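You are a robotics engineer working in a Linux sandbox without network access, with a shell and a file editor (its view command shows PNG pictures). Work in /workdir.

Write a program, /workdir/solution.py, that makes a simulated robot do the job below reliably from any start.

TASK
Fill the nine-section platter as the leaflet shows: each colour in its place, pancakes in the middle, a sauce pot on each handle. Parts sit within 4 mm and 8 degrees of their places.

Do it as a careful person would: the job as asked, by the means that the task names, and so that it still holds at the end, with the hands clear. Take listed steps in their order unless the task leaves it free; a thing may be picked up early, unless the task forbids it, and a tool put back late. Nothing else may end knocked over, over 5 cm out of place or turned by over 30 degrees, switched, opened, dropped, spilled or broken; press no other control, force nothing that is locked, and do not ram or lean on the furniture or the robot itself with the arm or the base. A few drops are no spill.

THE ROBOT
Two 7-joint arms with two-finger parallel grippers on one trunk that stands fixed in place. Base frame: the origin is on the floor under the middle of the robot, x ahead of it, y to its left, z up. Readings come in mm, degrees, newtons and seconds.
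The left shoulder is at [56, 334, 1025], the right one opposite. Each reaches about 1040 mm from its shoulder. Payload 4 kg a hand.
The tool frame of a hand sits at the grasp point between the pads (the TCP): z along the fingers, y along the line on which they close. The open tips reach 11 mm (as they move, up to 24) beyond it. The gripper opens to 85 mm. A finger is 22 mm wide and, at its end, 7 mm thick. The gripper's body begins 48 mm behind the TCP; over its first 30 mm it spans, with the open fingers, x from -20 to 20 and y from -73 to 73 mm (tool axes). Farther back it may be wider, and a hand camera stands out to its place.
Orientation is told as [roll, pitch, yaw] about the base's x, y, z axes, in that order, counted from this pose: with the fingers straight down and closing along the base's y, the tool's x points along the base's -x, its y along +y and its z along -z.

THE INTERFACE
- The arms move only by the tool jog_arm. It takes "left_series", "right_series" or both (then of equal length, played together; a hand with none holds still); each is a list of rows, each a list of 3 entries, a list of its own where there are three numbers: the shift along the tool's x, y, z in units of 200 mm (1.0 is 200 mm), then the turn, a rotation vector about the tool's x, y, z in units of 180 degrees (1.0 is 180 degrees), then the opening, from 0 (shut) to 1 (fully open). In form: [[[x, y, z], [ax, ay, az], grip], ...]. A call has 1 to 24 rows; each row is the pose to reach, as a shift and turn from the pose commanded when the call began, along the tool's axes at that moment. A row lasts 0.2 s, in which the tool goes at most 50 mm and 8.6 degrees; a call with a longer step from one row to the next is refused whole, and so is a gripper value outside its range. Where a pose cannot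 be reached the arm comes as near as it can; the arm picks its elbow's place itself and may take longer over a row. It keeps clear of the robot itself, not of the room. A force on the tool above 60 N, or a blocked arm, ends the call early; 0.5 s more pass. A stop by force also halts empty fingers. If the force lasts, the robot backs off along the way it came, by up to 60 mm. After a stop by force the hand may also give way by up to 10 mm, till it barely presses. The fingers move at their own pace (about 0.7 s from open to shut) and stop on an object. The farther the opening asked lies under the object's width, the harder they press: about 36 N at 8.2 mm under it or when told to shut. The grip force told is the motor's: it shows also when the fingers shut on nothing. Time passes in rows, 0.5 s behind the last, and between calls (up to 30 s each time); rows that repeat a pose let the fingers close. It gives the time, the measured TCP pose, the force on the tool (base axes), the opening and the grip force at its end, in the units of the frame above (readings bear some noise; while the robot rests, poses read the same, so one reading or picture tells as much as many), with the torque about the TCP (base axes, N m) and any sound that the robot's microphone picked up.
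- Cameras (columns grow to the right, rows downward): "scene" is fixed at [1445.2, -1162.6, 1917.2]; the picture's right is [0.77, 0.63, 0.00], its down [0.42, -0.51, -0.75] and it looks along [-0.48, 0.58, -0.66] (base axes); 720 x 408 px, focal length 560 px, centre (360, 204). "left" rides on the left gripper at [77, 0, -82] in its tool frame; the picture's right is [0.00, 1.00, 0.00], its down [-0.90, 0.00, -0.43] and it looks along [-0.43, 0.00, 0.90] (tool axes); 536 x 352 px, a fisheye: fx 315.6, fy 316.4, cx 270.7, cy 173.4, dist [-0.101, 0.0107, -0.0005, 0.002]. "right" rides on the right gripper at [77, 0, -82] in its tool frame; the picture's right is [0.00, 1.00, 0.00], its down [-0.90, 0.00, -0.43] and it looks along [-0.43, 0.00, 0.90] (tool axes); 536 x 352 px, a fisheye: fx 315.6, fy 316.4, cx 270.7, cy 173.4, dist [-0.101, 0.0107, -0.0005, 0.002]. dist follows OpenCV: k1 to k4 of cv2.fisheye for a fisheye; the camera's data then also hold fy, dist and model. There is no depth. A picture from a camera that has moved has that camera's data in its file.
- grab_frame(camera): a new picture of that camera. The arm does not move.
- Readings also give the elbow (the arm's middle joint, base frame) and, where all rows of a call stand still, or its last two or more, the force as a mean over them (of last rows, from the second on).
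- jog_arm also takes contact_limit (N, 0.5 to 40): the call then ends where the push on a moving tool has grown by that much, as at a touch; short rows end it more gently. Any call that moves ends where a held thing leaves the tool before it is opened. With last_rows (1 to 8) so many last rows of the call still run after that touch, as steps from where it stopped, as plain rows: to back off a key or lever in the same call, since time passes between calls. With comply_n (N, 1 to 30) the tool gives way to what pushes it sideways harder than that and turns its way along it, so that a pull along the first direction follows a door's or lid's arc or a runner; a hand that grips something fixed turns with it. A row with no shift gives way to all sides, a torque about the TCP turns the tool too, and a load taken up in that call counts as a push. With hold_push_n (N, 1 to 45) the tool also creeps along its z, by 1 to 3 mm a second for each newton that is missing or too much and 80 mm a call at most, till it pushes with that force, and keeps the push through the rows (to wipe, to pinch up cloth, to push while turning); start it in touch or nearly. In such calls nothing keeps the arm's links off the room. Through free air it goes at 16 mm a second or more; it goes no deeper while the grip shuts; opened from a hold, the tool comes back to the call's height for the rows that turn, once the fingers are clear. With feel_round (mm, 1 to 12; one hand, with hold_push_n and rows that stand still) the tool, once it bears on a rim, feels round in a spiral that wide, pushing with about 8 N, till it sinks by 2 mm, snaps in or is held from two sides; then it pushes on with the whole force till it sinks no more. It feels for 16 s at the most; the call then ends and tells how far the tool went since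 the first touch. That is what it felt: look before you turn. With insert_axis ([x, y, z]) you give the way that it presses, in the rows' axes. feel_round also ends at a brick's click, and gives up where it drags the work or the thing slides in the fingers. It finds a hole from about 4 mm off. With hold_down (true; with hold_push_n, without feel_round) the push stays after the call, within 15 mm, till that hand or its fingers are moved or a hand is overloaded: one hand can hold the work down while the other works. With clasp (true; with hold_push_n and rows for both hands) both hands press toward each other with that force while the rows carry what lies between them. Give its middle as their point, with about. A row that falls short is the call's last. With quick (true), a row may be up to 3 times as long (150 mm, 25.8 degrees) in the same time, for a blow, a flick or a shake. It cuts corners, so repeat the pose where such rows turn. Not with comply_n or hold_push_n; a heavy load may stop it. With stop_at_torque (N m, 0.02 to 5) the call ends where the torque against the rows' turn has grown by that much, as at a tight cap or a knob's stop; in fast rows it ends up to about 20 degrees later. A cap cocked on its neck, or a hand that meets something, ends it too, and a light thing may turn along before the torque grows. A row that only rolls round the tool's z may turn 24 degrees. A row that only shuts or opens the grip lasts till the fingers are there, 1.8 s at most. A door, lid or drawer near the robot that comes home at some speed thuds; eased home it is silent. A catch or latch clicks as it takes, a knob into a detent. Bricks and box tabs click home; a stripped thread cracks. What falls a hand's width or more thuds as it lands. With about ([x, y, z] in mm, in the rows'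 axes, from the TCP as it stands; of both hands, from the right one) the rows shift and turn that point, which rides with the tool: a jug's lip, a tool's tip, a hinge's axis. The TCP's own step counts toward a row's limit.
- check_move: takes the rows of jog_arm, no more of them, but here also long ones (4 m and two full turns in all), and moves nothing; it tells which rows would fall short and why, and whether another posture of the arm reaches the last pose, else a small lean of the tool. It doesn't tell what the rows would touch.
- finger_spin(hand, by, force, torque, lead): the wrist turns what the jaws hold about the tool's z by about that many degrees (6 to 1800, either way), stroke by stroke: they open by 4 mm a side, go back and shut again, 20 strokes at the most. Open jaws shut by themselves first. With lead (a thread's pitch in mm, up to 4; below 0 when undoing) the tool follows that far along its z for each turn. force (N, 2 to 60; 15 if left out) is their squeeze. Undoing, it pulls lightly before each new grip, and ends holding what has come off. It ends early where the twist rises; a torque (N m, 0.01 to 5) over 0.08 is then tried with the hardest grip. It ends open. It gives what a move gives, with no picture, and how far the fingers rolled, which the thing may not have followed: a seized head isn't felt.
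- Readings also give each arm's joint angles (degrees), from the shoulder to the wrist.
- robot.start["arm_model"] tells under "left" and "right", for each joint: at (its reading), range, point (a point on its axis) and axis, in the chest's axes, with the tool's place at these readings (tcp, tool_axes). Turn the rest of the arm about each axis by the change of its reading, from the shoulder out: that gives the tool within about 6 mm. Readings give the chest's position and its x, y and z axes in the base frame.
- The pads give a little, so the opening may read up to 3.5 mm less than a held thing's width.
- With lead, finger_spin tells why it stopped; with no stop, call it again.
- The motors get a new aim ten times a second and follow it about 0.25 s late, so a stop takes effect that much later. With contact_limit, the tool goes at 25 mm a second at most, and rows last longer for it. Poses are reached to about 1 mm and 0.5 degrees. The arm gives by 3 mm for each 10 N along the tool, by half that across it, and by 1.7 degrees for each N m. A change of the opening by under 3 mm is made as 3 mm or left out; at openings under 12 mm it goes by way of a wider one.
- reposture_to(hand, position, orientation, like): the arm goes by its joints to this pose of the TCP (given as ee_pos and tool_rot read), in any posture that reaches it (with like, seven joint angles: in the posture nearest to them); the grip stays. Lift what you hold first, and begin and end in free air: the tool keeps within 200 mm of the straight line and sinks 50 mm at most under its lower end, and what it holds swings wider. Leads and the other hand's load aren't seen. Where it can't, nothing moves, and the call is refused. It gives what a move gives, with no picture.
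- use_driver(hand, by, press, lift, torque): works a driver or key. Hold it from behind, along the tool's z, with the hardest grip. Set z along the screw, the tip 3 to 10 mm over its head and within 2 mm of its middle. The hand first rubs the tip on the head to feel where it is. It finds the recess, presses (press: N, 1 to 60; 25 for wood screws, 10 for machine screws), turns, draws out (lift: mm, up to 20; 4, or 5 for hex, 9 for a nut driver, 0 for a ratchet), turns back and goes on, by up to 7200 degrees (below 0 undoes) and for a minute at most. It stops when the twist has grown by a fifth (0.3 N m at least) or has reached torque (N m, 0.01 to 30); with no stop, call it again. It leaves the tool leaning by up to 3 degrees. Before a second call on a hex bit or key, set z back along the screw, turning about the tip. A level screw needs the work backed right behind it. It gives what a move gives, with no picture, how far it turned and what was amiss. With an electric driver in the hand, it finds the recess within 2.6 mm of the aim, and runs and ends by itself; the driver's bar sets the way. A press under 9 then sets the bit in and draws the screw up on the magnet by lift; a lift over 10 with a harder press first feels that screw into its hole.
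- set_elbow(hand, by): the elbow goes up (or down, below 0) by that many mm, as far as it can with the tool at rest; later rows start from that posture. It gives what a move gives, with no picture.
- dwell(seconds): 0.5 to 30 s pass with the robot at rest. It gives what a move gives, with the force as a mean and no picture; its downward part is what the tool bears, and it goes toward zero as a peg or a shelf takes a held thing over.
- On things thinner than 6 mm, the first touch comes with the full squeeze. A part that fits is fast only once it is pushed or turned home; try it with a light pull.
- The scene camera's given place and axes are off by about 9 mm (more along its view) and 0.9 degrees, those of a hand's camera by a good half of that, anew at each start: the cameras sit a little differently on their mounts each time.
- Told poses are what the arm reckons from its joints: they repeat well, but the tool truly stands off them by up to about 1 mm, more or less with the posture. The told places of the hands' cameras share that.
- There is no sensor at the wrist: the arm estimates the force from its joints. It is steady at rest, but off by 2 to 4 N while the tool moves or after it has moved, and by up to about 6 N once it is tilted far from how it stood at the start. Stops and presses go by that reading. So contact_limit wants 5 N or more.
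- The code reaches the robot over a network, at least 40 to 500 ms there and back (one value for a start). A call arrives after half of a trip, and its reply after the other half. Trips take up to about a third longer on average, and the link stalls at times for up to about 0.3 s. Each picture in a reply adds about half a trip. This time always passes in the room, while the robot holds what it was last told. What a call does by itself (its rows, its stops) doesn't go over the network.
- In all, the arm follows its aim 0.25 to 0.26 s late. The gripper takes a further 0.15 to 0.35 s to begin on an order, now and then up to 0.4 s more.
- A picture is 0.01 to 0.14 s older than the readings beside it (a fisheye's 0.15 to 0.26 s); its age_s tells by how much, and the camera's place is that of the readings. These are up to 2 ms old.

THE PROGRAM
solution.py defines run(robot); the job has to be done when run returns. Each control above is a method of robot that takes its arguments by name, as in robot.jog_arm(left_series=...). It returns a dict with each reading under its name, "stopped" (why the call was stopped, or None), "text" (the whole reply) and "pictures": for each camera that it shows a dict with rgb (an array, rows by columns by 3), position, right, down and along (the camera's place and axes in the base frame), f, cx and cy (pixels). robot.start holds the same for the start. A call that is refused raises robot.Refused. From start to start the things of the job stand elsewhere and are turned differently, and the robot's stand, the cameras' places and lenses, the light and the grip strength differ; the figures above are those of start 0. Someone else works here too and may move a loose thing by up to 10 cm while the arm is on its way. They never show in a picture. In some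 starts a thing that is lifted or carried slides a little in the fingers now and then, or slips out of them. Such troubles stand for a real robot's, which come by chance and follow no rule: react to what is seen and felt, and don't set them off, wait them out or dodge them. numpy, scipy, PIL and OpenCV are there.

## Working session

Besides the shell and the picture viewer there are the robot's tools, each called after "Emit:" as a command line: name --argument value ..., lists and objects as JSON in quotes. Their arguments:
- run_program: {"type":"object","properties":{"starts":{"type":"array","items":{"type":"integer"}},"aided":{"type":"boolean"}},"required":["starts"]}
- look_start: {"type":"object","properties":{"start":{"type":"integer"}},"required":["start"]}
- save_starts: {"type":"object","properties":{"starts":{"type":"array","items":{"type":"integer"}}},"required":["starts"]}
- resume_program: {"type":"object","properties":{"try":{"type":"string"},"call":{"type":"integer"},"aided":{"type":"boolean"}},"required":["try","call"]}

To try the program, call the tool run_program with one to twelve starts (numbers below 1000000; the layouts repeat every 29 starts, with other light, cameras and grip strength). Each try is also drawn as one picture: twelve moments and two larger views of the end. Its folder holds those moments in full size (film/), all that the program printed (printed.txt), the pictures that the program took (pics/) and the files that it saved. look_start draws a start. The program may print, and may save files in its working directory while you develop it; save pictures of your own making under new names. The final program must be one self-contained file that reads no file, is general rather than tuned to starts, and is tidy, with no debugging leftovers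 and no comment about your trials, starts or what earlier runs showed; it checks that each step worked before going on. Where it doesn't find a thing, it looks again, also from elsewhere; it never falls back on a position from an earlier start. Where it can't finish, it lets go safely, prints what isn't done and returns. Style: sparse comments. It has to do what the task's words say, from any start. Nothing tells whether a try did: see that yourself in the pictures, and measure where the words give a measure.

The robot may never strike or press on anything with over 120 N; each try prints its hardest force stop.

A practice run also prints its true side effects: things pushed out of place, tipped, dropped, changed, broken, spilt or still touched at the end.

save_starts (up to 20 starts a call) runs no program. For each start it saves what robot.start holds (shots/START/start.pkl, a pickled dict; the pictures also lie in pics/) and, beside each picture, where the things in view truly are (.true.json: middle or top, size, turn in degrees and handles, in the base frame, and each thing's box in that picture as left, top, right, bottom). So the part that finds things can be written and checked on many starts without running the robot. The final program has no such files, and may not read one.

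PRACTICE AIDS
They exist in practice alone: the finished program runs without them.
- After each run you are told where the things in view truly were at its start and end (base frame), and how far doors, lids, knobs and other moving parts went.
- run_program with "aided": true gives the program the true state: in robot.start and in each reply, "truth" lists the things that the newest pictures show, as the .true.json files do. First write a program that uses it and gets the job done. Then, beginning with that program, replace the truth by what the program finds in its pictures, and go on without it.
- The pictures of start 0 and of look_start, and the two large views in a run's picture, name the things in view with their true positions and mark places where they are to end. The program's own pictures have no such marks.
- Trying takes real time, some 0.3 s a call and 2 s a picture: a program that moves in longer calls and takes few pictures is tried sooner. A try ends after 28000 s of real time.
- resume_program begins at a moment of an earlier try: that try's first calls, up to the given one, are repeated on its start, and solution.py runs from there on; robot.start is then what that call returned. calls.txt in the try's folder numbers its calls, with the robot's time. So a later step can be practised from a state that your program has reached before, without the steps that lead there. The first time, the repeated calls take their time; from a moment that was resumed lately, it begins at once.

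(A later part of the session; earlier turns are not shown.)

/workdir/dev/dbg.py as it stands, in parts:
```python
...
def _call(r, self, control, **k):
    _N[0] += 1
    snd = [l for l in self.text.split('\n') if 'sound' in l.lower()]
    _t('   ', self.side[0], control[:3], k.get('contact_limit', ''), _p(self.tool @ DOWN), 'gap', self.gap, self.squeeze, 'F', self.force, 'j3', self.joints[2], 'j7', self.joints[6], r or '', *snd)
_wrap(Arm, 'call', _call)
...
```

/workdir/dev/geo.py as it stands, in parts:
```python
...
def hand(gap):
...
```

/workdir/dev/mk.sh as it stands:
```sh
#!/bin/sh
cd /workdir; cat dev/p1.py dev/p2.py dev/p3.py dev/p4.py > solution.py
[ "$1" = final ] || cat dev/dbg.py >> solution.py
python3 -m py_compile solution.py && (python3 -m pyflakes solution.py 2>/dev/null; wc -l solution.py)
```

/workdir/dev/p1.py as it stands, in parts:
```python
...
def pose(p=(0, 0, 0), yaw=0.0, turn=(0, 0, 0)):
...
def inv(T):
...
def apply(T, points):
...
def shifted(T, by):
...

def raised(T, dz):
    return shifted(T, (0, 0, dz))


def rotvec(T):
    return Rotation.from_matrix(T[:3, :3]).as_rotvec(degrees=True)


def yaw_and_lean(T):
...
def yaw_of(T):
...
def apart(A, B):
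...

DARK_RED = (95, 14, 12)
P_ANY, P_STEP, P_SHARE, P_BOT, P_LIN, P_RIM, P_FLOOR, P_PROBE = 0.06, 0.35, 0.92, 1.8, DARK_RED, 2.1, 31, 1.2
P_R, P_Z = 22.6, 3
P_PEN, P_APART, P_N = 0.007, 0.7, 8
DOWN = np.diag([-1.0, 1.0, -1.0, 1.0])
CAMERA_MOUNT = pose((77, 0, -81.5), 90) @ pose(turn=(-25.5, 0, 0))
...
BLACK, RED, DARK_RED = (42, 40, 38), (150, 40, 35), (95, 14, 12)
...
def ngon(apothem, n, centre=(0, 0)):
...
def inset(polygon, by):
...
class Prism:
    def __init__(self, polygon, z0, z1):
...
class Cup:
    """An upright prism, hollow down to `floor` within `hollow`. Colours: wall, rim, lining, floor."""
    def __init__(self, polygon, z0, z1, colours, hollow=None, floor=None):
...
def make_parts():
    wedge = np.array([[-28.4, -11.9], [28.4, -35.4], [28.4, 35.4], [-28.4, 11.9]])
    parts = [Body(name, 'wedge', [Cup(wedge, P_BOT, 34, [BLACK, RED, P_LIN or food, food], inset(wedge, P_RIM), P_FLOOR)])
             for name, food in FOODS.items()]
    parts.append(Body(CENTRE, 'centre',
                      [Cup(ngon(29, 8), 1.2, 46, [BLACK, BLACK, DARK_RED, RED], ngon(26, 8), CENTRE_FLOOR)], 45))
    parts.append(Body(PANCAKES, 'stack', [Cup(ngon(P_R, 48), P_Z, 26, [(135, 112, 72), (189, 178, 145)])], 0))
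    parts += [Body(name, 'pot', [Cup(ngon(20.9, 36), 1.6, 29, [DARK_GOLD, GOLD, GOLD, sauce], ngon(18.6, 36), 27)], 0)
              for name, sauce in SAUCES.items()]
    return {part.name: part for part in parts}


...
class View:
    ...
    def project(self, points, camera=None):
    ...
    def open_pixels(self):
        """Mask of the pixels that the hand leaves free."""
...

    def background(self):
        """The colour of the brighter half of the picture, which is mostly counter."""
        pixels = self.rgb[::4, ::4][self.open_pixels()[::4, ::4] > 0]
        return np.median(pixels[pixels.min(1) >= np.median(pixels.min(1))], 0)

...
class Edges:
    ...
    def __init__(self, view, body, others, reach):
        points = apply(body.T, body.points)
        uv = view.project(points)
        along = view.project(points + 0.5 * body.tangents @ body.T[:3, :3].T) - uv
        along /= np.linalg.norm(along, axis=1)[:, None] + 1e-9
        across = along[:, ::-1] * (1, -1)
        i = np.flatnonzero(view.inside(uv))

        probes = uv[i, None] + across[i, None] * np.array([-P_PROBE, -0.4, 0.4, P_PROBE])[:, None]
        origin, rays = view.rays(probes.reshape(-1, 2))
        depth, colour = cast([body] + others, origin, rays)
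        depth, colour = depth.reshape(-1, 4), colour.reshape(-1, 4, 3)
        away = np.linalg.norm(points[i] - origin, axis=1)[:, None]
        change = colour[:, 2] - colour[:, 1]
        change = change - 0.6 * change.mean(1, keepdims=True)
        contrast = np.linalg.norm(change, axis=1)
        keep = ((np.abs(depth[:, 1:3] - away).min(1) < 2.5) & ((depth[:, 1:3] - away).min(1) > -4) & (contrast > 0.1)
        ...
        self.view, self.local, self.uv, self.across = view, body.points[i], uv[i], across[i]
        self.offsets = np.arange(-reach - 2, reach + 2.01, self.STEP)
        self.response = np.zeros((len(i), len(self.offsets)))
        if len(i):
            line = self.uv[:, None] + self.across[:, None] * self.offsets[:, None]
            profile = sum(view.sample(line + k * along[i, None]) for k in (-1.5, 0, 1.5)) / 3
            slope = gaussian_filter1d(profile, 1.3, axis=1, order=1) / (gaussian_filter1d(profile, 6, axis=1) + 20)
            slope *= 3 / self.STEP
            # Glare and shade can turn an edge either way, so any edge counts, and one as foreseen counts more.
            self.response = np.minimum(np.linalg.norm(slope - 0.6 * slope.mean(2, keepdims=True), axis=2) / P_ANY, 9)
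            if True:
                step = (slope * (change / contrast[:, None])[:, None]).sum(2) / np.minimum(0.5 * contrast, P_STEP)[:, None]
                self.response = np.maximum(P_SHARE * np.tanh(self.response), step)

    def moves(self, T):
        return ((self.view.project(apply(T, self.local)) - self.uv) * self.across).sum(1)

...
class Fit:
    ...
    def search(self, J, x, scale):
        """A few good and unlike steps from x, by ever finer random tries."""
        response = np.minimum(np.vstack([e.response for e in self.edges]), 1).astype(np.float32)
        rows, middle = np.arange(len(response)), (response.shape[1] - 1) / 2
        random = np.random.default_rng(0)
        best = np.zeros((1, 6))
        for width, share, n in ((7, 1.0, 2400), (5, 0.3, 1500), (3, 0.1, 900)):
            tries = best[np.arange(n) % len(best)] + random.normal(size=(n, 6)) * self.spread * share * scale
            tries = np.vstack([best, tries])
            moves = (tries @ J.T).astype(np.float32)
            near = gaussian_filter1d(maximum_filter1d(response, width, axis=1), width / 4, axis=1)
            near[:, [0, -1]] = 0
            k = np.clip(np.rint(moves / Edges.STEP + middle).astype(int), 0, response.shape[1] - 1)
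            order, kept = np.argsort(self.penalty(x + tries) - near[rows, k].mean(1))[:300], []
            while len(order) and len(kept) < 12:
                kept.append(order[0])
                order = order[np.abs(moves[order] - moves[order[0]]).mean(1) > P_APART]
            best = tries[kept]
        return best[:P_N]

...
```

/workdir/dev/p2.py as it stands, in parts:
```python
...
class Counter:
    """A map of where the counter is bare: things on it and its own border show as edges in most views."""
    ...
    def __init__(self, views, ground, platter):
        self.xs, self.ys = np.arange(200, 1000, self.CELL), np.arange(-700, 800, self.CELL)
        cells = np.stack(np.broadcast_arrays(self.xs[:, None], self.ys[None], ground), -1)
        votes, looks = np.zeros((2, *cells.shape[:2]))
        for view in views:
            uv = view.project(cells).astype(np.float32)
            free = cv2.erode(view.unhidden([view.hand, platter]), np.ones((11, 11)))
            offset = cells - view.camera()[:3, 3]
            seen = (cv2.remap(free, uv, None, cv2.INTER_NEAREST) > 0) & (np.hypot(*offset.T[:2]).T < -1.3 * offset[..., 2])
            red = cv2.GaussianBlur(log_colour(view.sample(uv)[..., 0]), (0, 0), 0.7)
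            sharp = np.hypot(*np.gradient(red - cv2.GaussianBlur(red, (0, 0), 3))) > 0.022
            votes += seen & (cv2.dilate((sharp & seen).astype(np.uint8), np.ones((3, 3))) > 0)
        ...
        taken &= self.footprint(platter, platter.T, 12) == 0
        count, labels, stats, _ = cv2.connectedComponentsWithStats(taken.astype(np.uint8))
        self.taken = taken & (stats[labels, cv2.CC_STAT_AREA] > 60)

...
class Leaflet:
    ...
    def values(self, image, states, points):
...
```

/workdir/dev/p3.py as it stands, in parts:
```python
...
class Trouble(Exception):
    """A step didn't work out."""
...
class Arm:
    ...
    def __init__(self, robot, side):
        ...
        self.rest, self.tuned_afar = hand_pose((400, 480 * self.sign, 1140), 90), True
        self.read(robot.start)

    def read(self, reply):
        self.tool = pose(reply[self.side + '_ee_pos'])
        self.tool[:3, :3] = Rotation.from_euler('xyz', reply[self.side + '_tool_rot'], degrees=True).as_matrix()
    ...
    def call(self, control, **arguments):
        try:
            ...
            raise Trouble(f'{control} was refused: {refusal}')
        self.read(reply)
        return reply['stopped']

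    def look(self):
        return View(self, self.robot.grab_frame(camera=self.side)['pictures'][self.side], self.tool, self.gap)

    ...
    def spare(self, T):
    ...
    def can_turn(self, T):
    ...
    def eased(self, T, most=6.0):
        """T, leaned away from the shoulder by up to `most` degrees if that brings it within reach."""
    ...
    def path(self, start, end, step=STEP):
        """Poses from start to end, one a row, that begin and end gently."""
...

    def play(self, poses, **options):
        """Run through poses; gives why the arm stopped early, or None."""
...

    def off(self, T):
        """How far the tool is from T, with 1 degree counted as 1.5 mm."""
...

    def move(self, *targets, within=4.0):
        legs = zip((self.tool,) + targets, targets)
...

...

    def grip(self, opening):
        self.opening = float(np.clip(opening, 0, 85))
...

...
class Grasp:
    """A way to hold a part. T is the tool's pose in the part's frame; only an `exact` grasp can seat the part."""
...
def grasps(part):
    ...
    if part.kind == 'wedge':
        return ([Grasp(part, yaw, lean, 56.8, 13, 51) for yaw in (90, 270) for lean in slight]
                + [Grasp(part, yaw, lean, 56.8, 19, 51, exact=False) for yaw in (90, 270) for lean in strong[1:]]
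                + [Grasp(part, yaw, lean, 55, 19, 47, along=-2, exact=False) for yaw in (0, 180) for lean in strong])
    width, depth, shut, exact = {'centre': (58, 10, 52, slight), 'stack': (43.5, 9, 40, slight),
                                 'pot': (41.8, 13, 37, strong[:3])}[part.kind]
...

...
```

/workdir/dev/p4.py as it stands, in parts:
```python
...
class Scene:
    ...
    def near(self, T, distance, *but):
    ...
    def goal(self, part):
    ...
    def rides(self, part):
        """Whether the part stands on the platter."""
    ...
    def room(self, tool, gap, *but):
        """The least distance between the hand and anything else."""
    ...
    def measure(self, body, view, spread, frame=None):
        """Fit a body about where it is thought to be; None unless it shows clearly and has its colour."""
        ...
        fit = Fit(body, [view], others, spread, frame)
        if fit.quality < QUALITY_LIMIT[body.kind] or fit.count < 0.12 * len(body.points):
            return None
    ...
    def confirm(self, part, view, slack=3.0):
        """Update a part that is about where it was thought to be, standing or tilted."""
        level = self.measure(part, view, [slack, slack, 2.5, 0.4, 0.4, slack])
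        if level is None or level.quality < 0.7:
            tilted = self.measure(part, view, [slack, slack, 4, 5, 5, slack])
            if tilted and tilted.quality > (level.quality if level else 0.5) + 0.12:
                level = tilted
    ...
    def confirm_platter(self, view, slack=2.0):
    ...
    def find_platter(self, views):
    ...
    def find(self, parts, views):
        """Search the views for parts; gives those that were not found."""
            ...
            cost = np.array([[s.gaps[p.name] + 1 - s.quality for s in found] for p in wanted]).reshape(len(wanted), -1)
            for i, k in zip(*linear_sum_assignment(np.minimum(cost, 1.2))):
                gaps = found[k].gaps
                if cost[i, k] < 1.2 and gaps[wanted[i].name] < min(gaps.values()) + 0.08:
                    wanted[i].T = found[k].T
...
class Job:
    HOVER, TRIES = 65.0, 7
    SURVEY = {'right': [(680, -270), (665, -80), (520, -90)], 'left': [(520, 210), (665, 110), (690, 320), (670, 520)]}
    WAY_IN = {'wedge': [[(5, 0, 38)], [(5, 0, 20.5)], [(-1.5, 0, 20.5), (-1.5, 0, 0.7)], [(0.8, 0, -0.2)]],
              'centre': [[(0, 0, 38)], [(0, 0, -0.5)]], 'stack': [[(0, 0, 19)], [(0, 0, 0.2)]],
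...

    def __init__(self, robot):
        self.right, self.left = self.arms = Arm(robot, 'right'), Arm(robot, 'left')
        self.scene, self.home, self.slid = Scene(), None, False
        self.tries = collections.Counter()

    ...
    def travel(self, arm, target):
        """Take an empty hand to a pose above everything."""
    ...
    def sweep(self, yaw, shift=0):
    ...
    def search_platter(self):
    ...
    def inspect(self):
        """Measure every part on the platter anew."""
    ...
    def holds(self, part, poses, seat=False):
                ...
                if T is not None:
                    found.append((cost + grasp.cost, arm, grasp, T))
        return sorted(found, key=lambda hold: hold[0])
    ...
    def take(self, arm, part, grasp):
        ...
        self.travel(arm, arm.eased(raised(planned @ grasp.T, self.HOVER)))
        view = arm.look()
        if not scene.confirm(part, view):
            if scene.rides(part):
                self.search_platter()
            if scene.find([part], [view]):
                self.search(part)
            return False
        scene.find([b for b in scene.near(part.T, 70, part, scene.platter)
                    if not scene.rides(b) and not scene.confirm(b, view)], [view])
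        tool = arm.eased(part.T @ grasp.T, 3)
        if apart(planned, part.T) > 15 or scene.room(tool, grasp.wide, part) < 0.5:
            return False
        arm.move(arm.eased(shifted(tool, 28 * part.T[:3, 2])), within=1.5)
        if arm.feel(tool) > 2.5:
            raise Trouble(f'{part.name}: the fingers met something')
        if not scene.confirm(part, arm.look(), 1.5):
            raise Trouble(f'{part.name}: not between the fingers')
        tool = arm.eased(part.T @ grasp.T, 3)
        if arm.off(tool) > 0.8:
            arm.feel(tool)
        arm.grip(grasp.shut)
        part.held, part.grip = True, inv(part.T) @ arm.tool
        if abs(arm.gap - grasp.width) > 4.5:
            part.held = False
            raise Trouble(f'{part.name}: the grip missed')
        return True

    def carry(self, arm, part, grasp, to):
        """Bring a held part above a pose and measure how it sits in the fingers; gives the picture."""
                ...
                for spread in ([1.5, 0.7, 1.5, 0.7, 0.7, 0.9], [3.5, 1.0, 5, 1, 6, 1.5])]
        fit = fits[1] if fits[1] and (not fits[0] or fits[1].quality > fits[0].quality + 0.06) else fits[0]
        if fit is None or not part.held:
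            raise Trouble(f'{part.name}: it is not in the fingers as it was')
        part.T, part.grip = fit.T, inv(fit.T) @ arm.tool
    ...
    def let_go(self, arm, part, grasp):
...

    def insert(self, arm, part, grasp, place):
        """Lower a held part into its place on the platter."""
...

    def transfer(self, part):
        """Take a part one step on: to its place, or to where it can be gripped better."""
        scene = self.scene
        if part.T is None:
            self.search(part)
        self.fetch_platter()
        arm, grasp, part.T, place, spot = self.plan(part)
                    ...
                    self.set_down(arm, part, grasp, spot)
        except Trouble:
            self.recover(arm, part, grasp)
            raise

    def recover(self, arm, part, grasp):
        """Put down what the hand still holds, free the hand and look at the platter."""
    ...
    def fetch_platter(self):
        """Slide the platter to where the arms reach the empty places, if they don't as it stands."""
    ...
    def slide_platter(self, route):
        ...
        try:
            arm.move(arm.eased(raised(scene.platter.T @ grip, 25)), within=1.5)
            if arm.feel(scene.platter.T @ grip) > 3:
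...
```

```bash
cd /workdir && python3 - <<'EOF'
import re
s=open('dev/p1.py').read()
a=s.index("DARK_RED = (95, 14, 12)\nP_ANY"); b=s.index("DOWN = np.diag")
s=s[:a]+s[b:]
s=s.replace("Cup(wedge, P_BOT, 34, [BLACK, RED, P_LIN or food, food], inset(wedge, P_RIM), P_FLOOR)","Cup(wedge, 1.8, 34, [BLACK, RED, DARK_RED, food], inset(wedge, 2.1), 31)")
s=s.replace("ngon(P_R, 48), P_Z, 26","ngon(22.6, 48), 3, 26").replace("[-P_PROBE, -0.4, 0.4, P_PROBE]","[-1.2, -0.4, 0.4, 1.2]")
s=s.replace("P_PEN *","0.007 *").replace("> P_APART","> 0.7").replace("best[:P_N]","best[:8]")
a=s.index("            # Glare and shade can turn"); b=s.index("    def moves(self, T):")
s=s[:a]+'''            # Glare and shade can turn an edge either way, so any edge counts, and one as foreseen counts more.
            either = np.linalg.norm(slope - 0.6 * slope.mean(2, keepdims=True), axis=2)
            foreseen = (slope * (change / contrast[:, None])[:, None]).sum(2) / np.minimum(0.5 * contrast, 0.35)[:, None]
            self.response = np.maximum(0.92 * np.tanh(either / 0.06), foreseen)

'''+s[b:]
s=s.replace('''def raised(T, dz):
    return shifted(T, (0, 0, dz))
''','''def raised(T, dz):
    return shifted(T, (0, 0, dz))


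def between(A, B, share):
    step = inv(A) @ B
    return A @ pose(share * step[:3, 3], turn=share * rotvec(step))
''')
assert 'P_' not in s.replace('STEP_','')
open('dev/p1.py','w').write(s)

s=open('dev/p2.py').read()
s=re.sub(r"QUALITY_LIMIT = .*","QUALITY_LIMIT = {'platter': 0.6, 'wedge': 0.62, 'centre': 0.62, 'stack': 0.45, 'pot': 0.52}",s)
s=s.replace("count, labels, stats, _ =","_, labels, stats, _ =")
open('dev/p2.py','w').write(s)

s=open('dev/p3.py').read()
s=s.replace("""        self.read(robot.start)

""","""        self.read(robot.start)
        self.aim = self.tool

""")
s=s.replace("""        self.read(reply)
        return reply['stopped']
""","""        self.read(reply)
        if reply['stopped'] or control != 'jog_arm':
            self.aim = self.tool
        return reply['stopped']
""")
a=s.index("    def play(self"); b=s.index("    def off(self")
s=s[:a]+'''    def play(self, targets, step, **options):
        """Run through poses; gives why the arm stopped early, or None."""
        poses = [T for a, b in zip((self.aim,) + targets, targets) for T in self.path(a, b, step)] + [targets[-1]]
        for chunk in np.array_split(np.arange(len(poses)), -(-len(poses) // 23)):
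            steps = [inv(self.aim) @ poses[i] for i in chunk]
            rows = [[(T[:3, 3] / 200).tolist(), (rotvec(T) / 180).tolist(), self.opening / 85] for T in steps]
            stopped = self.call('jog_arm', **{self.side + '_series': rows}, **options)
            if stopped:
                return stopped
            # Rows count from the commanded pose, which the readings only scatter about.
            trust = 0.25 + min(np.linalg.norm(steps[-1][:3, 3]) / 400, 0.45)
            self.aim = between(poses[chunk[-1]], self.tool, 1 if self.off(poses[chunk[-1]]) > 4 else trust)
        return None

'''+s[b:]
a=s.index("    def move(self"); b=s.index("    def grip(self")
s=s[:a]+'''    def move(self, *targets):
        stopped = self.play(targets, self.STEP)
        if not stopped and 4 < self.off(targets[-1]) < 15:
            stopped = self.play(targets[-1:], self.STEP)
        if stopped or self.off(targets[-1]) > 6:
            raise Trouble(f'the {self.side} arm did not arrive: {stopped or "out of reach"}')

    def feel(self, *targets, force=7.0, step=10.0):
        """Move slowly and stop at a touch; gives how far short of the last target the tool is."""
        self.play(targets, step, contact_limit=force)
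        return np.linalg.norm(self.tool[:3, 3] - targets[-1][:3, 3])

'''+s[b:]
s=s.replace("Grasp(part, yaw, lean, 56.8, 13, 51)","Grasp(part, yaw, lean, 56.8, 14.5, 51)").replace("'centre': (58, 10, 52, slight)","'centre': (58, 10.5, 52, slight)")
open('dev/p3.py','w').write(s)

s=open('dev/p4.py').read()
s=s.replace("fit.count < 0.12 * len(body.points)","fit.count < min(40, 0.25 * len(body.points))")
s=s.replace("if level is None or level.quality < 0.7:","if level is None or level.quality < 0.75:").replace("(level.quality if level else 0.5) + 0.12","(level.quality if level else 0.6) + 0.12")
s=s.replace("np.minimum(cost, 1.2)","np.minimum(cost, 0.9)").replace("cost[i, k] < 1.2","cost[i, k] < 0.9")
a=s.index("    WAY_IN = "); b=s.index("    def __init__(self, robot):\n        self.right")
s=s[:a]+'''    # A wedge drops between its neighbours from farther out, where there is more room, and then passes the rim.
    WAY_IN = {'wedge': [(5, 0, 39), (5, 0, 23), (-1.2, 0, 23), (-1.2, 0, -0.6)], 'centre': [(0, 0, 39), (0, 0, -0.8)],
              'stack': [(0, 0, 20), (0, 0, 0)], 'pot': [(0, 0, 15), (0, 0, -0.8)]}

'''+s[b:]
s=s.replace("HOVER, TRIES = 65.0, 7","HOVER, TRIES = 65.0, 9")
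s=s.replace("self.tries = collections.Counter()","self.tries, self.failures = collections.Counter(), collections.Counter()")
s=s.replace("found.append((cost + grasp.cost, arm, grasp, T))","found.append((cost + grasp.cost + 2.5 * self.failures[arm, grasp], arm, grasp, T))")
a=s.index("        view = arm.look()\n        if not scene.confirm(part, view):\n            if scene.rides"); b=s.index("        arm.grip(grasp.shut)")
s=s[:a]+'''        view = arm.look()
        if scene.confirm(part, view):
            for other in scene.near(part.T, 70, part, scene.platter):
                if not scene.rides(other) and view.shows(other) and not scene.confirm(other, view):
                    scene.find([other], [view])
        else:
            if scene.rides(part):
                self.search_platter()
            if scene.find([part], [view]):
                self.search(part)
            if apart(planned, part.T) > 4 or abs(planned[2, 3] - part.T[2, 3]) > 4:
                return False
            arm.opening = grasp.wide
            self.travel(arm, arm.eased(raised(planned @ grasp.T, self.HOVER)))
        tool = arm.eased(part.T @ grasp.T, 3)
        if apart(planned, part.T) > 15 or scene.room(tool, grasp.wide, part) < 0.5:
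            return False
        arm.move(arm.eased(shifted(tool, 28 * part.T[:3, 2])))
        if arm.feel(tool) > 2.5:
            raise Trouble(f'{part.name}: the fingers met something')
        if not scene.confirm(part, arm.look(), 1.5):
            raise Trouble(f'{part.name}: not between the fingers')
        tool = arm.eased(part.T @ grasp.T, 3)
        if arm.off(tool) > 1.5:
            arm.feel(tool)
'''+s[b:]
s=s.replace('''        fit = fits[1] if fits[1] and (not fits[0] or fits[1].quality > fits[0].quality + 0.06) else fits[0]
''','''        fit = fits[1] if fits[1] and (not fits[0] or fits[1].quality > fits[0].quality + 0.06) else fits[0]
        fit = fit or scene.measure(part, view, [6, 1.5, 9, 2, 15, 3], arm.tool)
''')
a=s.index("    def insert(self"); b=s.index("    def transfer(self")
s=s[:a]+'''    def sight_platter(self, arm, view):
        """Measure the platter from where the hand is, or else from higher up."""
        scene = self.scene
        for higher in (0, 70):
            if higher:
                arm.move(arm.eased(raised(arm.tool, higher), 12))
                view = arm.look()
            if scene.confirm_platter(view) or (scene.find_platter([view]) and scene.confirm_platter(view)):
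                return
        raise Trouble('the platter is not where it was')

    def insert(self, arm, part, grasp, place):
        """Lower a held part into its place on the platter."""
        scene, way = self.scene, [pose(offset) for offset in self.WAY_IN[part.kind]]
        for _ in range(4):
            above = scene.platter.T @ place @ way[0]
            if arm.spare(above @ part.grip) < -4 or not arm.can_turn(above @ part.grip):
                raise Trouble(f'{part.name}: its place is out of reach')
            self.sight_platter(arm, self.carry(arm, part, grasp, above))
            part.T, goal = arm.tool @ inv(part.grip), scene.platter.T @ place
            if apart(goal @ way[0], above) > 6:
                continue
            if scene.room(goal @ part.grip, grasp.loose, part) < -1.5:
                raise Trouble(f'{part.name}: it sits askew in the fingers')
            tools = [goal @ offset @ part.grip for offset in way]
            arm.move(tools[0])
            if arm.feel(*tools[1:], step=3.5) < 5.5:
                if part.kind == 'wedge':
                    arm.feel(shifted(arm.aim, 2.0 * goal[:3, 0]))
                self.let_go(arm, part, grasp)
                part.T = pose((*part.T[:2, 3], goal[2, 3]), yaw_of(part.T))
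                view = arm.look()
                if not (scene.confirm_platter(view) and scene.confirm(part, view, 1.5)):
                    self.inspect()
                return
            part.T = arm.tool @ inv(part.grip)
        raise Trouble(f'{part.name}: it did not go in')

'''+s[b:]
s=s.replace('''        if part.T is None:
            self.search(part)
        self.fetch_platter()''','''        if self.tries[part.name] % 4 == 0:
            scene.find([other for other in scene.parts.values() if not scene.rides(other)], self.sweep(180))
        if part.T is None:
            self.search(part)
        self.fetch_platter()''')
s=s.replace('''        except Trouble:
            self.recover(arm, part, grasp)''','''        except Trouble:
            self.failures[arm, grasp] += 1
            self.recover(arm, part, grasp)''')
s=s.replace("arm.move(arm.eased(raised(scene.platter.T @ grip, 25)), within=1.5)","arm.move(arm.eased(raised(scene.platter.T @ grip, 25)))")
open('dev/p4.py','w').write(s)

s=open('dev/p1.py').read()
s=s.replace('''    def background(self):''','''    def shows(self, body):
        """Whether most of a body's outline is in the picture and free of the hand."""
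        uv = self.project(apply(body.T, body.points)).astype(np.float32)
        return np.mean(cv2.remap(self.open_pixels(), uv[None], None, cv2.INTER_NEAREST)) > 0.7

    def background(self):''')
open('dev/p1.py','w').write(s)
s=open('dev/dbg.py').read()
s=s.replace("r or '', *snd)","(r or '').replace('the commanded pose','')[:95], *snd)")
open('dev/dbg.py','w').write(s)
EOF
dev/mk.sh; cat > dev/s.sh <<'EOF'
#!/bin/sh
# summary of runs
for p in "$@"; do for d in /workdir/runs/$p*; do echo "== $d"; grep -E "PLAN|PLACED|TROUBLE|SLIDE|left the tool|END|Error|SEARCH$" $d/trace.txt | sed -E 's/ (exact|rough) \([^|]*\|/ \1 (/; s/ spot None cpu [0-9]*//; s/ +/ /g' | cut -c1-150; done; done
EOF
chmod +x dev/s.sh
```

```text
1623 solution.py
```

Emit:
run_program --starts '[145,34,42]'

```text
start 145: the program ran to its end; ended at 575 s after 287 calls; force stops 0; side effects: none; picture: runs/010_start145/film.png
truly, at the start (base frame, mm): lacquer platter middle [607.0, 65.0, 861.0], turned -171.0 degrees; cucumber dish middle [739.0, -315.0, 871.0], turned 92.0 degrees; egg yolk dish middle [653.0, -315.0, 871.0], turned -89.0 degrees; beef dish middle [653.0, -220.0, 871.0], turned -90.0 degrees; egg white dish middle [736.0, 474.0, 871.0], turned 89.0 degrees; red pepper dish middle [739.0, -410.0, 871.0], turned -87.0 degrees; mushroom dish middle [653.0, -410.0, 871.0], turned -94.0 degrees; carrot dish middle [650.0, 475.0, 871.0], turned 92.0 degrees; red cabbage dish middle [739.0, -220.0, 871.0], turned -90.0 degrees; eight-sided dish middle [742.0, 279.0, 877.0], turned -90.0 degrees; pancake stack middle [706.0, 348.0, 867.0], turned 87.0 degrees; mustard pot middle [639.0, 308.0, 868.0], turned 80.0 degrees; soy sauce pot middle [641.0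, 377.0, 868.0], turned -176.0 degrees; leaflet middle [673.0, -689.0, 983.0], turned -89.0 degrees; small cream tray middle [692.0, 379.0, 856.0], turned -90.0 degrees
truly, at the end (base frame, mm): lacquer platter middle [607.0, 64.0, 861.0], turned -172.0 degrees; cucumber dish middle [599.0, 122.0, 872.0], turned 8.0 degrees; egg yolk dish middle [560.0, 99.0, 872.0], turned 53.0 degrees; beef dish middle [548.0, 55.0, 872.0], turned 99.0 degrees; egg white dish middle [571.0, 16.0, 872.0], turned 144.0 degrees; red pepper dish middle [615.0, 5.0, 872.0], turned -172.0 degrees; mushroom dish middle [654.0, 28.0, 872.0], turned -127.0 degrees; carrot dish middle [665.0, 72.0, 872.0], turned -82.0 degrees; red cabbage dish middle [642.0, 111.0, 872.0], turned -37.0 degrees; eight-sided dish middle [608.0, 63.0, 878.0], turned -81.0 degrees; pancake stack middle [606.0, 63.0, 898.0], turned 61.0 degrees; mustard pot middle [487.0, 47.0, 869.0], turned 72.0 degrees; soy sauce pot middle [727.0, 80.0, 869.0], turned 178.0 degrees; leaflet middle [673.0, -689.0, 983.0], turned -89.0 degrees; small cream tray middle [692.0, 379.0, 856.0], turned -90.0 degrees; small green tray middle [696.0, -315.0, 856.0], turned -90.0 degrees
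truly, parts that move: right island drawer slides from 0 (shut) to 359 (open) mm: 0 at the start, 0 to 0 on the way, 0 at the end; camping stove knob turns from 0 (shut) to 150 (open) degrees: 0 at the start, 0 to 0 on the way, 0 at the end; canister lever turns from 0 (shut) to 45 (open) degrees: 0 at the start, 0 to 0 on the way, 0 at the end; kitchen scale tare button slides from 0 (shut) to 2 (open) mm: -0 at the start, -0 to -0 on the way, -0 at the end; rice cooker cook button slides from 0 (shut) to 3 (open) mm: -0 at the start, -0 to -0 on the way, -0 at the end; rice cooker cancel button slides from 0 (shut) to 3 (open) mm: -0 at the start, -0 to -0 on the way, -0 at the end
The platter is filled.

start 34: the program ran to its end; ended at 752 s after 367 calls; force stops 0; side effects: none; picture: runs/010_start34/film.png
truly, at the start (base frame, mm): lacquer platter middle [633.0, -6.0, 861.0], turned -66.0 degrees; cucumber dish middle [739.0, -365.0, 871.0], turned 92.0 degrees; egg yolk dish middle [653.0, -365.0, 871.0], turned -89.0 degrees; beef dish middle [653.0, -270.0, 871.0], turned -90.0 degrees; egg white dish middle [695.0, 451.0, 871.0], turned 99.0 degrees; red pepper dish middle [739.0, -460.0, 871.0], turned -87.0 degrees; mushroom dish middle [656.0, -468.0, 871.0], turned -6.0 degrees; carrot dish middle [610.0, 437.0, 871.0], turned 102.0 degrees; red cabbage dish middle [739.0, -270.0, 871.0], turned -90.0 degrees; eight-sided dish middle [729.0, 251.0, 877.0], turned 6.0 degrees; pancake stack middle [716.0, 374.0, 867.0], turned -81.0 degrees; mustard pot middle [612.0, 337.0, 868.0], turned 45.0 degrees; soy sauce pot middle [625.0, 235.0, 868.0], turned 76.0 degrees; small cream tray middle [668.0, 350.0, 856.0],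 turned -81.0 degrees; small green tray middle [696.0, -365.0, 856.0], turned -90.0 degrees; middle island drawer middle [564.0, -200.0, 713.0], slid to 0.0 (shut 0.0, open 359.0)
truly, at the end (base frame, mm): lacquer platter middle [633.0, -5.0, 861.0], turned -67.0 degrees; cucumber dish middle [578.0, -28.0, 872.0], turned 113.0 degrees; egg yolk dish middle [611.0, -60.0, 872.0], turned 158.0 degrees; beef dish middle [656.0, -59.0, 872.0], turned -157.0 degrees; egg white dish middle [688.0, -27.0, 872.0], turned -112.0 degrees; red pepper dish middle [687.0, 19.0, 872.0], turned -67.0 degrees; mushroom dish middle [655.0, 50.0, 872.0], turned -22.0 degrees; carrot dish middle [610.0, 49.0, 872.0], turned 23.0 degrees; red cabbage dish middle [578.0, 17.0, 872.0], turned 68.0 degrees; eight-sided dish middle [633.0, -5.0, 878.0], turned -22.0 degrees; pancake stack middle [632.0, -5.0, 898.0], turned -102.0 degrees; mustard pot middle [681.0, -115.0, 869.0], turned -7.0 degrees; soy sauce pot middle [585.0, 106.0, 869.0], turned 40.0 degrees; small cream tray middle [668.0, 350.0, 856.0], turned -81.0 degrees; small green tray middle [696.0, -365.0, 856.0], turned -90.0 degrees; leaflet middle [696.0, -732.0, 983.0], turned -90.0 degrees
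truly, parts that move: middle island drawer slides from 0 (shut) to 359 (open) mm: 0 at the start, 0 to 0 on the way, 0 at the end; right island drawer slides from 0 (shut) to 359 (open) mm: 0 at the start, 0 to 0 on the way, 0 at the end; camping stove knob turns from 0 (shut) to 150 (open) degrees: 0 at the start, 0 to 0 on the way, 0 at the end; canister lever turns from 0 (shut) to 45 (open) degrees: 0 at the start, 0 to 0 on the way, 0 at the end; left island drawer slides from 0 (shut) to 359 (open) mm: 0 at the start, 0 to 0 on the way, 0 at the end; rice cooker cook button slides from 0 (shut) to 3 (open) mm: -0 at the start, -0 to -0 on the way, -0 at the end; rice cooker cancel button slides from 0 (shut) to 3 (open) mm: -0 at the start, -0 to -0 on the way, -0 at the end; kitchen scale tare button slides from 0 (shut) to 2 (open) mm: -0 at the start, -0 to -0 on the way, -0 at the end
mushroom: the grip missed
mushroom: it did not come up
carrot: not between the fingers
carrot: it did not come up
The platter is filled.

start 42: the program ran to its end; ended at 627 s after 303 calls; force stops 0; side effects: none; picture: runs/010_start42/film.png
truly, at the start (base frame, mm): lacquer platter middle [651.0, 171.0, 861.0], turned -22.0 degrees; cucumber dish middle [701.0, -179.0, 871.0], turned 94.0 degrees; egg yolk dish middle [614.0, -182.0, 871.0], turned -87.0 degrees; beef dish middle [614.0, -77.0, 871.0], turned -104.0 degrees; egg white dish middle [707.0, 593.0, 871.0], turned 89.0 degrees; red pepper dish middle [704.0, -274.0, 871.0], turned -84.0 degrees; mushroom dish middle [618.0, -277.0, 871.0], turned -91.0 degrees; carrot dish middle [621.0, 593.0, 871.0], turned 92.0 degrees; red cabbage dish middle [697.0, -84.0, 871.0],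 turned -87.0 degrees; eight-sided dish middle [714.0, 398.0, 877.0], turned -90.0 degrees; pancake stack middle [716.0, 514.0, 867.0], turned -90.0 degrees; mustard pot middle [633.0, 442.0, 868.0], turned -29.0 degrees; soy sauce pot middle [616.0, 510.0, 868.0], turned -90.0 degrees; small green tray middle [657.0, -180.0, 856.0], turned -88.0 degrees; middle island drawer middle [564.0, -50.0, 713.0], slid to 0.0 (shut 0.0, open 359.0); canister lever middle [829.0, 37.0, 912.0], turned to 0.0 degrees (shut 0.0, open 45.0)
truly, at the end (base frame, mm): lacquer platter middle [652.0, 172.0, 861.0], turned -22.0 degrees; cucumber dish middle [630.0, 117.0, 872.0], turned 158.0 degrees; egg yolk dish middle [675.0, 117.0, 872.0], turned -157.0 degrees; beef dish middle [707.0, 150.0, 872.0], turned -112.0 degrees; egg white dish middle [707.0, 194.0, 872.0], turned -67.0 degrees; red pepper dish middle [674.0, 227.0, 872.0], turned -22.0 degrees; mushroom dish middle [629.0, 227.0, 872.0], turned 23.0 degrees; carrot dish middle [597.0, 194.0, 872.0], turned 68.0 degrees; red cabbage dish middle [598.0, 148.0, 872.0], turned 113.0 degrees; eight-sided dish middle [652.0, 172.0, 878.0], turned -157.0 degrees; pancake stack middle [652.0, 173.0, 898.0], turned -124.0 degrees; mustard pot middle [764.0, 126.0, 869.0], turned -66.0 degrees; soy sauce pot middle [540.0, 217.0, 869.0], turned -142.0 degrees; leaflet middle [626.0, -577.0, 983.0], turned -99.0 degrees; small cream tray middle [664.0, 498.0, 856.0], turned -90.0 degrees
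truly, parts that move: middle island drawer slides from 0 (shut) to 359 (open) mm: 0 at the start, 0 to 0 on the way, 0 at the end; canister lever turns from 0 (shut) to 45 (open) degrees: 0 at the start, 0 to 0 on the way, 0 at the end; right island drawer slides from 0 (shut) to 359 (open) mm: 0 at the start, 0 to 0 on the way, 0 at the end; kitchen scale tare button slides from 0 (shut) to 2 (open) mm: -0 at the start, -0 to -0 on the way, -0 at the end; camping stove knob turns from 0 (shut) to 150 (open) degrees: 0 at the start, 0 to 0 on the way, 0 at the end; rice cooker cook button slides from 0 (shut) to 3 (open) mm: -0 at the start, -0 to -0 on the way, -0 at the end; rice cooker cancel button slides from 0 (shut) to 3 (open) mm: -0 at the start, -0 to -0 on the way, -0 at the end; left island drawer slides from 0 (shut) to 359 (open) mm: 0 at the start, 0 to 0 on the way, 0 at the end
pancakes: the grip missed
The platter is filled.
```

```bash
cd /workdir && ls runs/010_start34 runs/010_start34/film | head -40 | tr '\n' ' '; cat > dev/chk.py <<'EOF'
# usage: python3 dev/chk.py < lines "x y yaw; cucumber x y z yaw; ..." pasted from the report
import sys,re,numpy as np
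A={'carrot':0,'red cabbage':45,'cucumber':90,'egg yolk':135,'beef':180,'egg white':225,'red pepper':270,'mushroom':315}
for line in sys.stdin:
    if 'platter' not in line: continue
    T={m[0].strip():np.array(list(map(float,m[1:]))) for m in re.findall(r'([a-z\- ]+?) middle \[([-\d.]+), ([-\d.]+), ([-\d.]+)\], turned ([-\d.]+)',line)}
    P=T['lacquer platter']; best=None
    for flip in (0,180):
        out=[]
        def e(n,r,a,z,yaw=None,per=360):
            t=T[n]; ang=np.radians(P[3]+flip+a); d=np.hypot(*(t[:2]-P[:2]-r*np.array([np.cos(ang),np.sin(ang)])))
            y=0 if yaw is None else (t[3]-P[3]-flip-a-yaw+per/2)%per-per/2
            out.append((d,abs(t[2]-z),abs(y),n))
        for n,a in A.items(): e(n+' dish',58.5,a,872,-90)
        e('eight-sided dish',0,0,878,0,45); e('pancake stack',0,0,898); e('soy sauce pot',121.5,0,869); e('mustard pot',121.5,180,869)
        if best is None or max(out)[0]<max(best)[0]: best=out
    print(line[:12].split()[0],'max xy %.1f (%s) z %.0f yaw %.0f'%(max(best)[0],max(best)[3],max(o[1] for o in best),max(o[2] for o in best)),'OK' if max(best)[0]<4 and max(o[1] for o in best)<3 and max(o[2] for o in best)<8 else 'BAD')
EOF
python3 dev/chk.py <<'EOF'
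145 lacquer platter middle [607.0, 64.0, 861.0], turned -172.0 degrees; cucumber dish middle [599.0, 122.0, 872.0], turned 8.0 degrees; egg yolk dish middle [560.0, 99.0, 872.0], turned 53.0 degrees; beef dish middle [548.0, 55.0, 872.0], turned 99.0 degrees; egg white dish middle [571.0, 16.0, 872.0], turned 144.0 degrees; red pepper dish middle [615.0, 5.0, 872.0], turned -172.0 degrees; mushroom dish middle [654.0, 28.0, 872.0], turned -127.0 degrees; carrot dish middle [665.0, 72.0, 872.0], turned -82.0 degrees; red cabbage dish middle [642.0, 111.0, 872.0], turned -37.0 degrees; eight-sided dish middle [608.0, 63.0, 878.0], turned -81.0 degrees; pancake stack middle [606.0, 63.0, 898.0], turned 61.0 degrees; mustard pot middle [487.0, 47.0, 869.0], turned 72.0 degrees; soy sauce pot middle [727.0, 80.0, 869.0], turned 178.0 degrees
34 lacquer platter middle [633.0, -5.0, 861.0], turned -67.0 degrees; cucumber dish middle [578.0, -28.0, 872.0], turned 113.0 degrees; egg yolk dish middle [611.0, -60.0, 872.0], turned 158.0 degrees; beef dish middle [656.0, -59.0, 872.0], turned -157.0 degrees; egg white dish middle [688.0, -27.0, 872.0], turned -112.0 degrees; red pepper dish middle [687.0, 19.0, 872.0], turned -67.0 degrees; mushroom dish middle [655.0, 50.0, 872.0], turned -22.0 degrees; carrot dish middle [610.0, 49.0, 872.0], turned 23.0 degrees; red cabbage dish middle [578.0, 17.0, 872.0], turned 68.0 degrees; eight-sided dish middle [633.0, -5.0, 878.0], turned -22.0 degrees; pancake stack middle [632.0, -5.0, 898.0], turned -102.0 degrees; mustard pot middle [681.0, -115.0, 869.0], turned -7.0 degrees; soy sauce pot middle [585.0, 106.0, 869.0], turned 40.0 degrees
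42 lacquer platter middle [652.0, 172.0, 861.0], turned -22.0 degrees; cucumber dish middle [630.0, 117.0, 872.0], turned 158.0 degrees; egg yolk dish middle [675.0, 117.0, 872.0], turned -157.0 degrees; beef dish middle [707.0, 150.0, 872.0], turned -112.0 degrees; egg white dish middle [707.0, 194.0, 872.0], turned -67.0 degrees; red pepper dish middle [674.0, 227.0, 872.0], turned -22.0 degrees; mushroom dish middle [629.0, 227.0, 872.0], turned 23.0 degrees; carrot dish middle [597.0, 194.0, 872.0], turned 68.0 degrees; red cabbage dish middle [598.0, 148.0, 872.0], turned 113.0 degrees; eight-sided dish middle [652.0, 172.0, 878.0], turned -157.0 degrees; pancake stack middle [652.0, 173.0, 898.0], turned -124.0 degrees; mustard pot middle [764.0, 126.0, 869.0], turned -66.0 degrees; soy sauce pot middle [540.0, 217.0, 869.0], turned -142.0 degrees
EOF
dev/s.sh 010_start34 010_start42
```

```text
runs/010_start34: calls.txt film film.png log.pkl pics printed.txt solution.py trace.txt  runs/010_start34/film: 00_0s.png 01_32s.png 02_62s.png 03_115s.png 04_148s.png 05_184s.png 06_235s.png 07_295s.png 08_367s.png 09_510s.png 10_630s.png 11_752s.png 145 max xy 1.5 (egg white dish) z 0 yaw 1 OK
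34 max xy 1.9 (mustard pot) z 0 yaw 0 OK
42 max xy 1.4 (egg white dish) z 0 yaw 0 OK
== /workdir/runs/010_start34
 50 123 SLIDE (632.7 -6.0 850.1|113.5 t0.0) ['(592.7 -6.0 850.1|113.5 t0.0)', '(572.7 4.0 850.1|113.5 t0.0)']
 60 144 PLAN beef right exact (-90.0 t0.0) from (652.5 -269.9 852.9|0.3 t0.0)
 78 179 PLACED beef [ 0.6 -0.1 0.9] -0.2 True
 78 179 PLAN red cabbage right exact (90.0 t0.0) from (738.9 -270.1 853.9|0.3 t0.0)
 93 209 PLACED red cabba [ 0.7 -0.2 0.6] 0.1 True
 93 209 PLAN egg yolk right exact (-90.0 t0.0) from (652.6 -366.2 852.6|0.9 t0.1)
108 240 PLACED egg yolk [0.6 0.6 1.4] 0.1 True
108 240 PLAN cucumber right exact (90.0 t0.0) from (739.1 -365.2 854.1|-177.9 t0.1)
123 269 PLACED cucumber [0.7 0.1 0.3] 0.1 True
123 269 PLAN mushroom right rough (180.0 t12.0) from (655.6 -469.6 853.4|83.9 t0.0) spot (536.0 -172.0 850.1|0.0 t0.0) cpu 16
129 280 TROUBLE mushroom: the grip missed
135 295 PLAN mushroom right rough (180.0 t12.0) from (656.0 -468.7 854.5|84.1 t0.1) spot (536.0 -172.0 850.1|0.0 t0.0) cpu 16
145 317 r jog 15 (656.8 -457.6 902.0|-95.4 t12.0) gap 47.4 0.0 F [0.2, 1.3, -0.1] j3 6.3 j7 89.4 stopped in row 3 (right hand): the held thing left th
145 317 TROUBLE mushroom: it did not come up
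151 332 PLAN mushroom right rough (180.0 t0.0) from (657.1 -457.3 864.5|84.2 t0.1) spot (536.0 -172.0 850.1|0.0 t0.0) cpu 16
171 370 PLAN mushroom right exact (90.0 t0.0) from (657.9 -437.5 852.3|84.3 t0.0)
188 409 PLACED mushroom [ 0.7 -0.7 0.7] 0.0 True
188 409 PLAN red pepper right exact (-90.0 t0.0) from (738.6 -462.2 851.1|3.7 t0.1)
204 440 PLACED red peppe [1. 0.8 0.1] -0.2 True
204 440 PLAN carrot left exact (90.0 t0.0) from (611.5 438.5 854.0|-169.4 t0.1)
213 460 TROUBLE carrot: not between the fingers
217 469 PLAN carrot left exact (-90.0 t0.0) from (610.3 437.3 854.5|-168.8 t0.0)
220 474 PLAN carrot left rough (0.0 t0.0) from (633.1 409.5 854.1|-168.9 t0.0) spot (512.0 212.0 850.1|60.0 t0.0) cpu 24
228 488 l jog 15 (634.3 409.5 899.3|-168.8 t0.4) gap 47.4 0.0 F [-0.8, 1.2, -1.8] j3 4.8 j7 -0.8 stopped in row 3 (left hand): the held thing left the
228 488 TROUBLE carrot: it did not come up
249 526 PLAN carrot left exact (-90.0 t0.0) from (622.4 407.3 854.5|-169.8 t0.1)
264 560 PLACED carrot [-0.1 0.4 1.2] -0.0 True
264 560 PLAN egg white left exact (90.0 t0.0) from (696.0 451.4 853.8|-171.9 t0.2)
282 599 PLACED egg white [ 0.8 -0.6 1.3] 0.1 True
286 605 PLAN eight-sided dish left exact (0.0 t0.0) from (730.5 251.3 854.4|-177.0 t0.0)
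300 630 PLACED eight-sid [ 0.2 -0.6 0.3] 0.0 True
300 630 PLAN pancakes left exact (0.0 t0.0) from (716.8 373.3 853.0|180.0 t4.6)
306 642 l jog (717.6 375.3 893.2|-179.7 t3.3) gap 39.2 4.2 F [-0.9, 0.7, 1.1] j3 15.8 j7 10.6 stopped in row 1 (left hand): the held thing left the to
314 657 PLACED pancakes [-0.5 -0.8 -0.3] 0.0 True
314 657 PLAN soy left exact (0.0 t0.0) from (623.8 234.9 851.4|165.0 t0.0)
329 681 PLACED soy [-0.5 -0.5 0.6] 0.0 True
329 681 PLAN mustard left exact (0.0 t12.0) from (611.4 337.0 850.1|-180.0 t0.0)
344 709 PLACED mustard [-0.2 1. 1.7] 0.0 True
348 713 SLIDE (573.9 4.3 850.4|113.4 t0.0) ['(633.9 -5.7 850.4|113.5 t0.0)']
367 752 END cpu 37
== /workdir/runs/010_start42
 37 97 SLIDE (651.1 171.0 850.0|158.2 t0.0) ['(591.1 111.0 850.0|158.2 t0.0)', '(551.1 91.0 850.0|158.2 t0.0)', '(531.1 71.0 850.0|158.2 t0.0)']
 58 154 PLAN beef right exact (-90.0 t0.0) from (613.1 -76.3 852.1|-13.8 t0.0)
 74 184 PLACED beef [0.7 0.6 0.8] -0.3 True
 74 184 PLAN red cabbage right exact (-90.0 t0.0) from (696.5 -83.6 853.8|2.3 t0.0)
 90 214 PLACED red cabba [1. 1.3 1.7] -0.1 True
 90 214 PLAN egg yolk right exact (-90.0 t0.0) from (613.7 -182.8 852.4|3.2 t0.1)
106 244 PLACED egg yolk [0.9 0.5 1.7] -0.1 True
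106 244 PLAN cucumber right exact (-90.0 t0.0) from (700.9 -178.7 852.9|-175.8 t0.2)
121 273 PLACED cucumber [0.3 0.3 1.3] 0.0 True
121 273 PLAN mushroom right rough (180.0 t0.0) from (617.6 -279.3 851.6|-1.5 t0.1) spot (488.0 -124.0 850.0|0.0 t0.0) cpu 16
135 297 PLAN mushroom left exact (90.0 t0.0) from (488.2 -124.2 850.0|-0.2 t0.0)
151 332 PLACED mushroom [ 1.4 -0.4 0.6] 0.2 True
151 332 PLAN red pepper right exact (-90.0 t0.0) from (703.8 -275.0 851.5|5.3 t0.1)
169 372 PLACED red peppe [1.2 0.3 1.3] -0.3 True
169 372 PLAN carrot left exact (90.0 t0.0) from (620.0 593.3 852.8|-177.8 t0.0)
187 412 PLACED carrot [ 1. -0.4 0.7] -0.2 True
187 412 PLAN egg white left exact (90.0 t0.0) from (706.9 592.3 854.3|179.0 t0.1)
203 445 PLACED egg white [ 1. -0.8 1.1] -0.2 True
207 450 PLAN eight-sided dish left exact (0.0 t0.0) from (713.8 397.7 853.7|-135.2 t0.0)
221 476 PLACED eight-sid [-0.2 -0.6 0.4] 0.0 True
221 476 PLAN pancakes left exact (0.0 t0.0) from (716.4 512.4 853.7|-150.0 t3.6)
227 487 l jog (716.1 515.3 892.9|-150.2 t3.6) gap 50.0 1.2 F [-1.2, 1.6, -0.6] j3 17.7 j7 -6.8 stopped in row 1 (left hand): the held thing left the t
227 487 TROUBLE pancakes: the grip missed
231 495 PLAN pancakes left exact (0.0 t5.0) from (716.2 512.9 854.1|-165.0 t3.6)
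246 521 PLACED pancakes [-0.4 -1.1 -1. ] 0.0 True
246 521 PLAN mustard left exact (0.0 t0.0) from (631.8 440.1 850.4|-165.0 t0.0)
261 547 PLACED mustard [0. 0.1 1.4] 0.0 True
261 547 PLAN soy left exact (0.0 t0.0) from (615.5 510.0 853.9|-165.0 t0.0)
275 573 PLACED soy [-0.1 -0.6 0.4] 0.0 True
284 589 SLIDE (531.9 71.8 850.3|158.7 t0.0) ['(591.9 131.8 850.3|158.2 t0.0)', '(631.9 151.8 850.3|158.2 t0.0)', '(651.9 171.8 850.3|158.2 t0.0)']
303 626 END cpu 23
```

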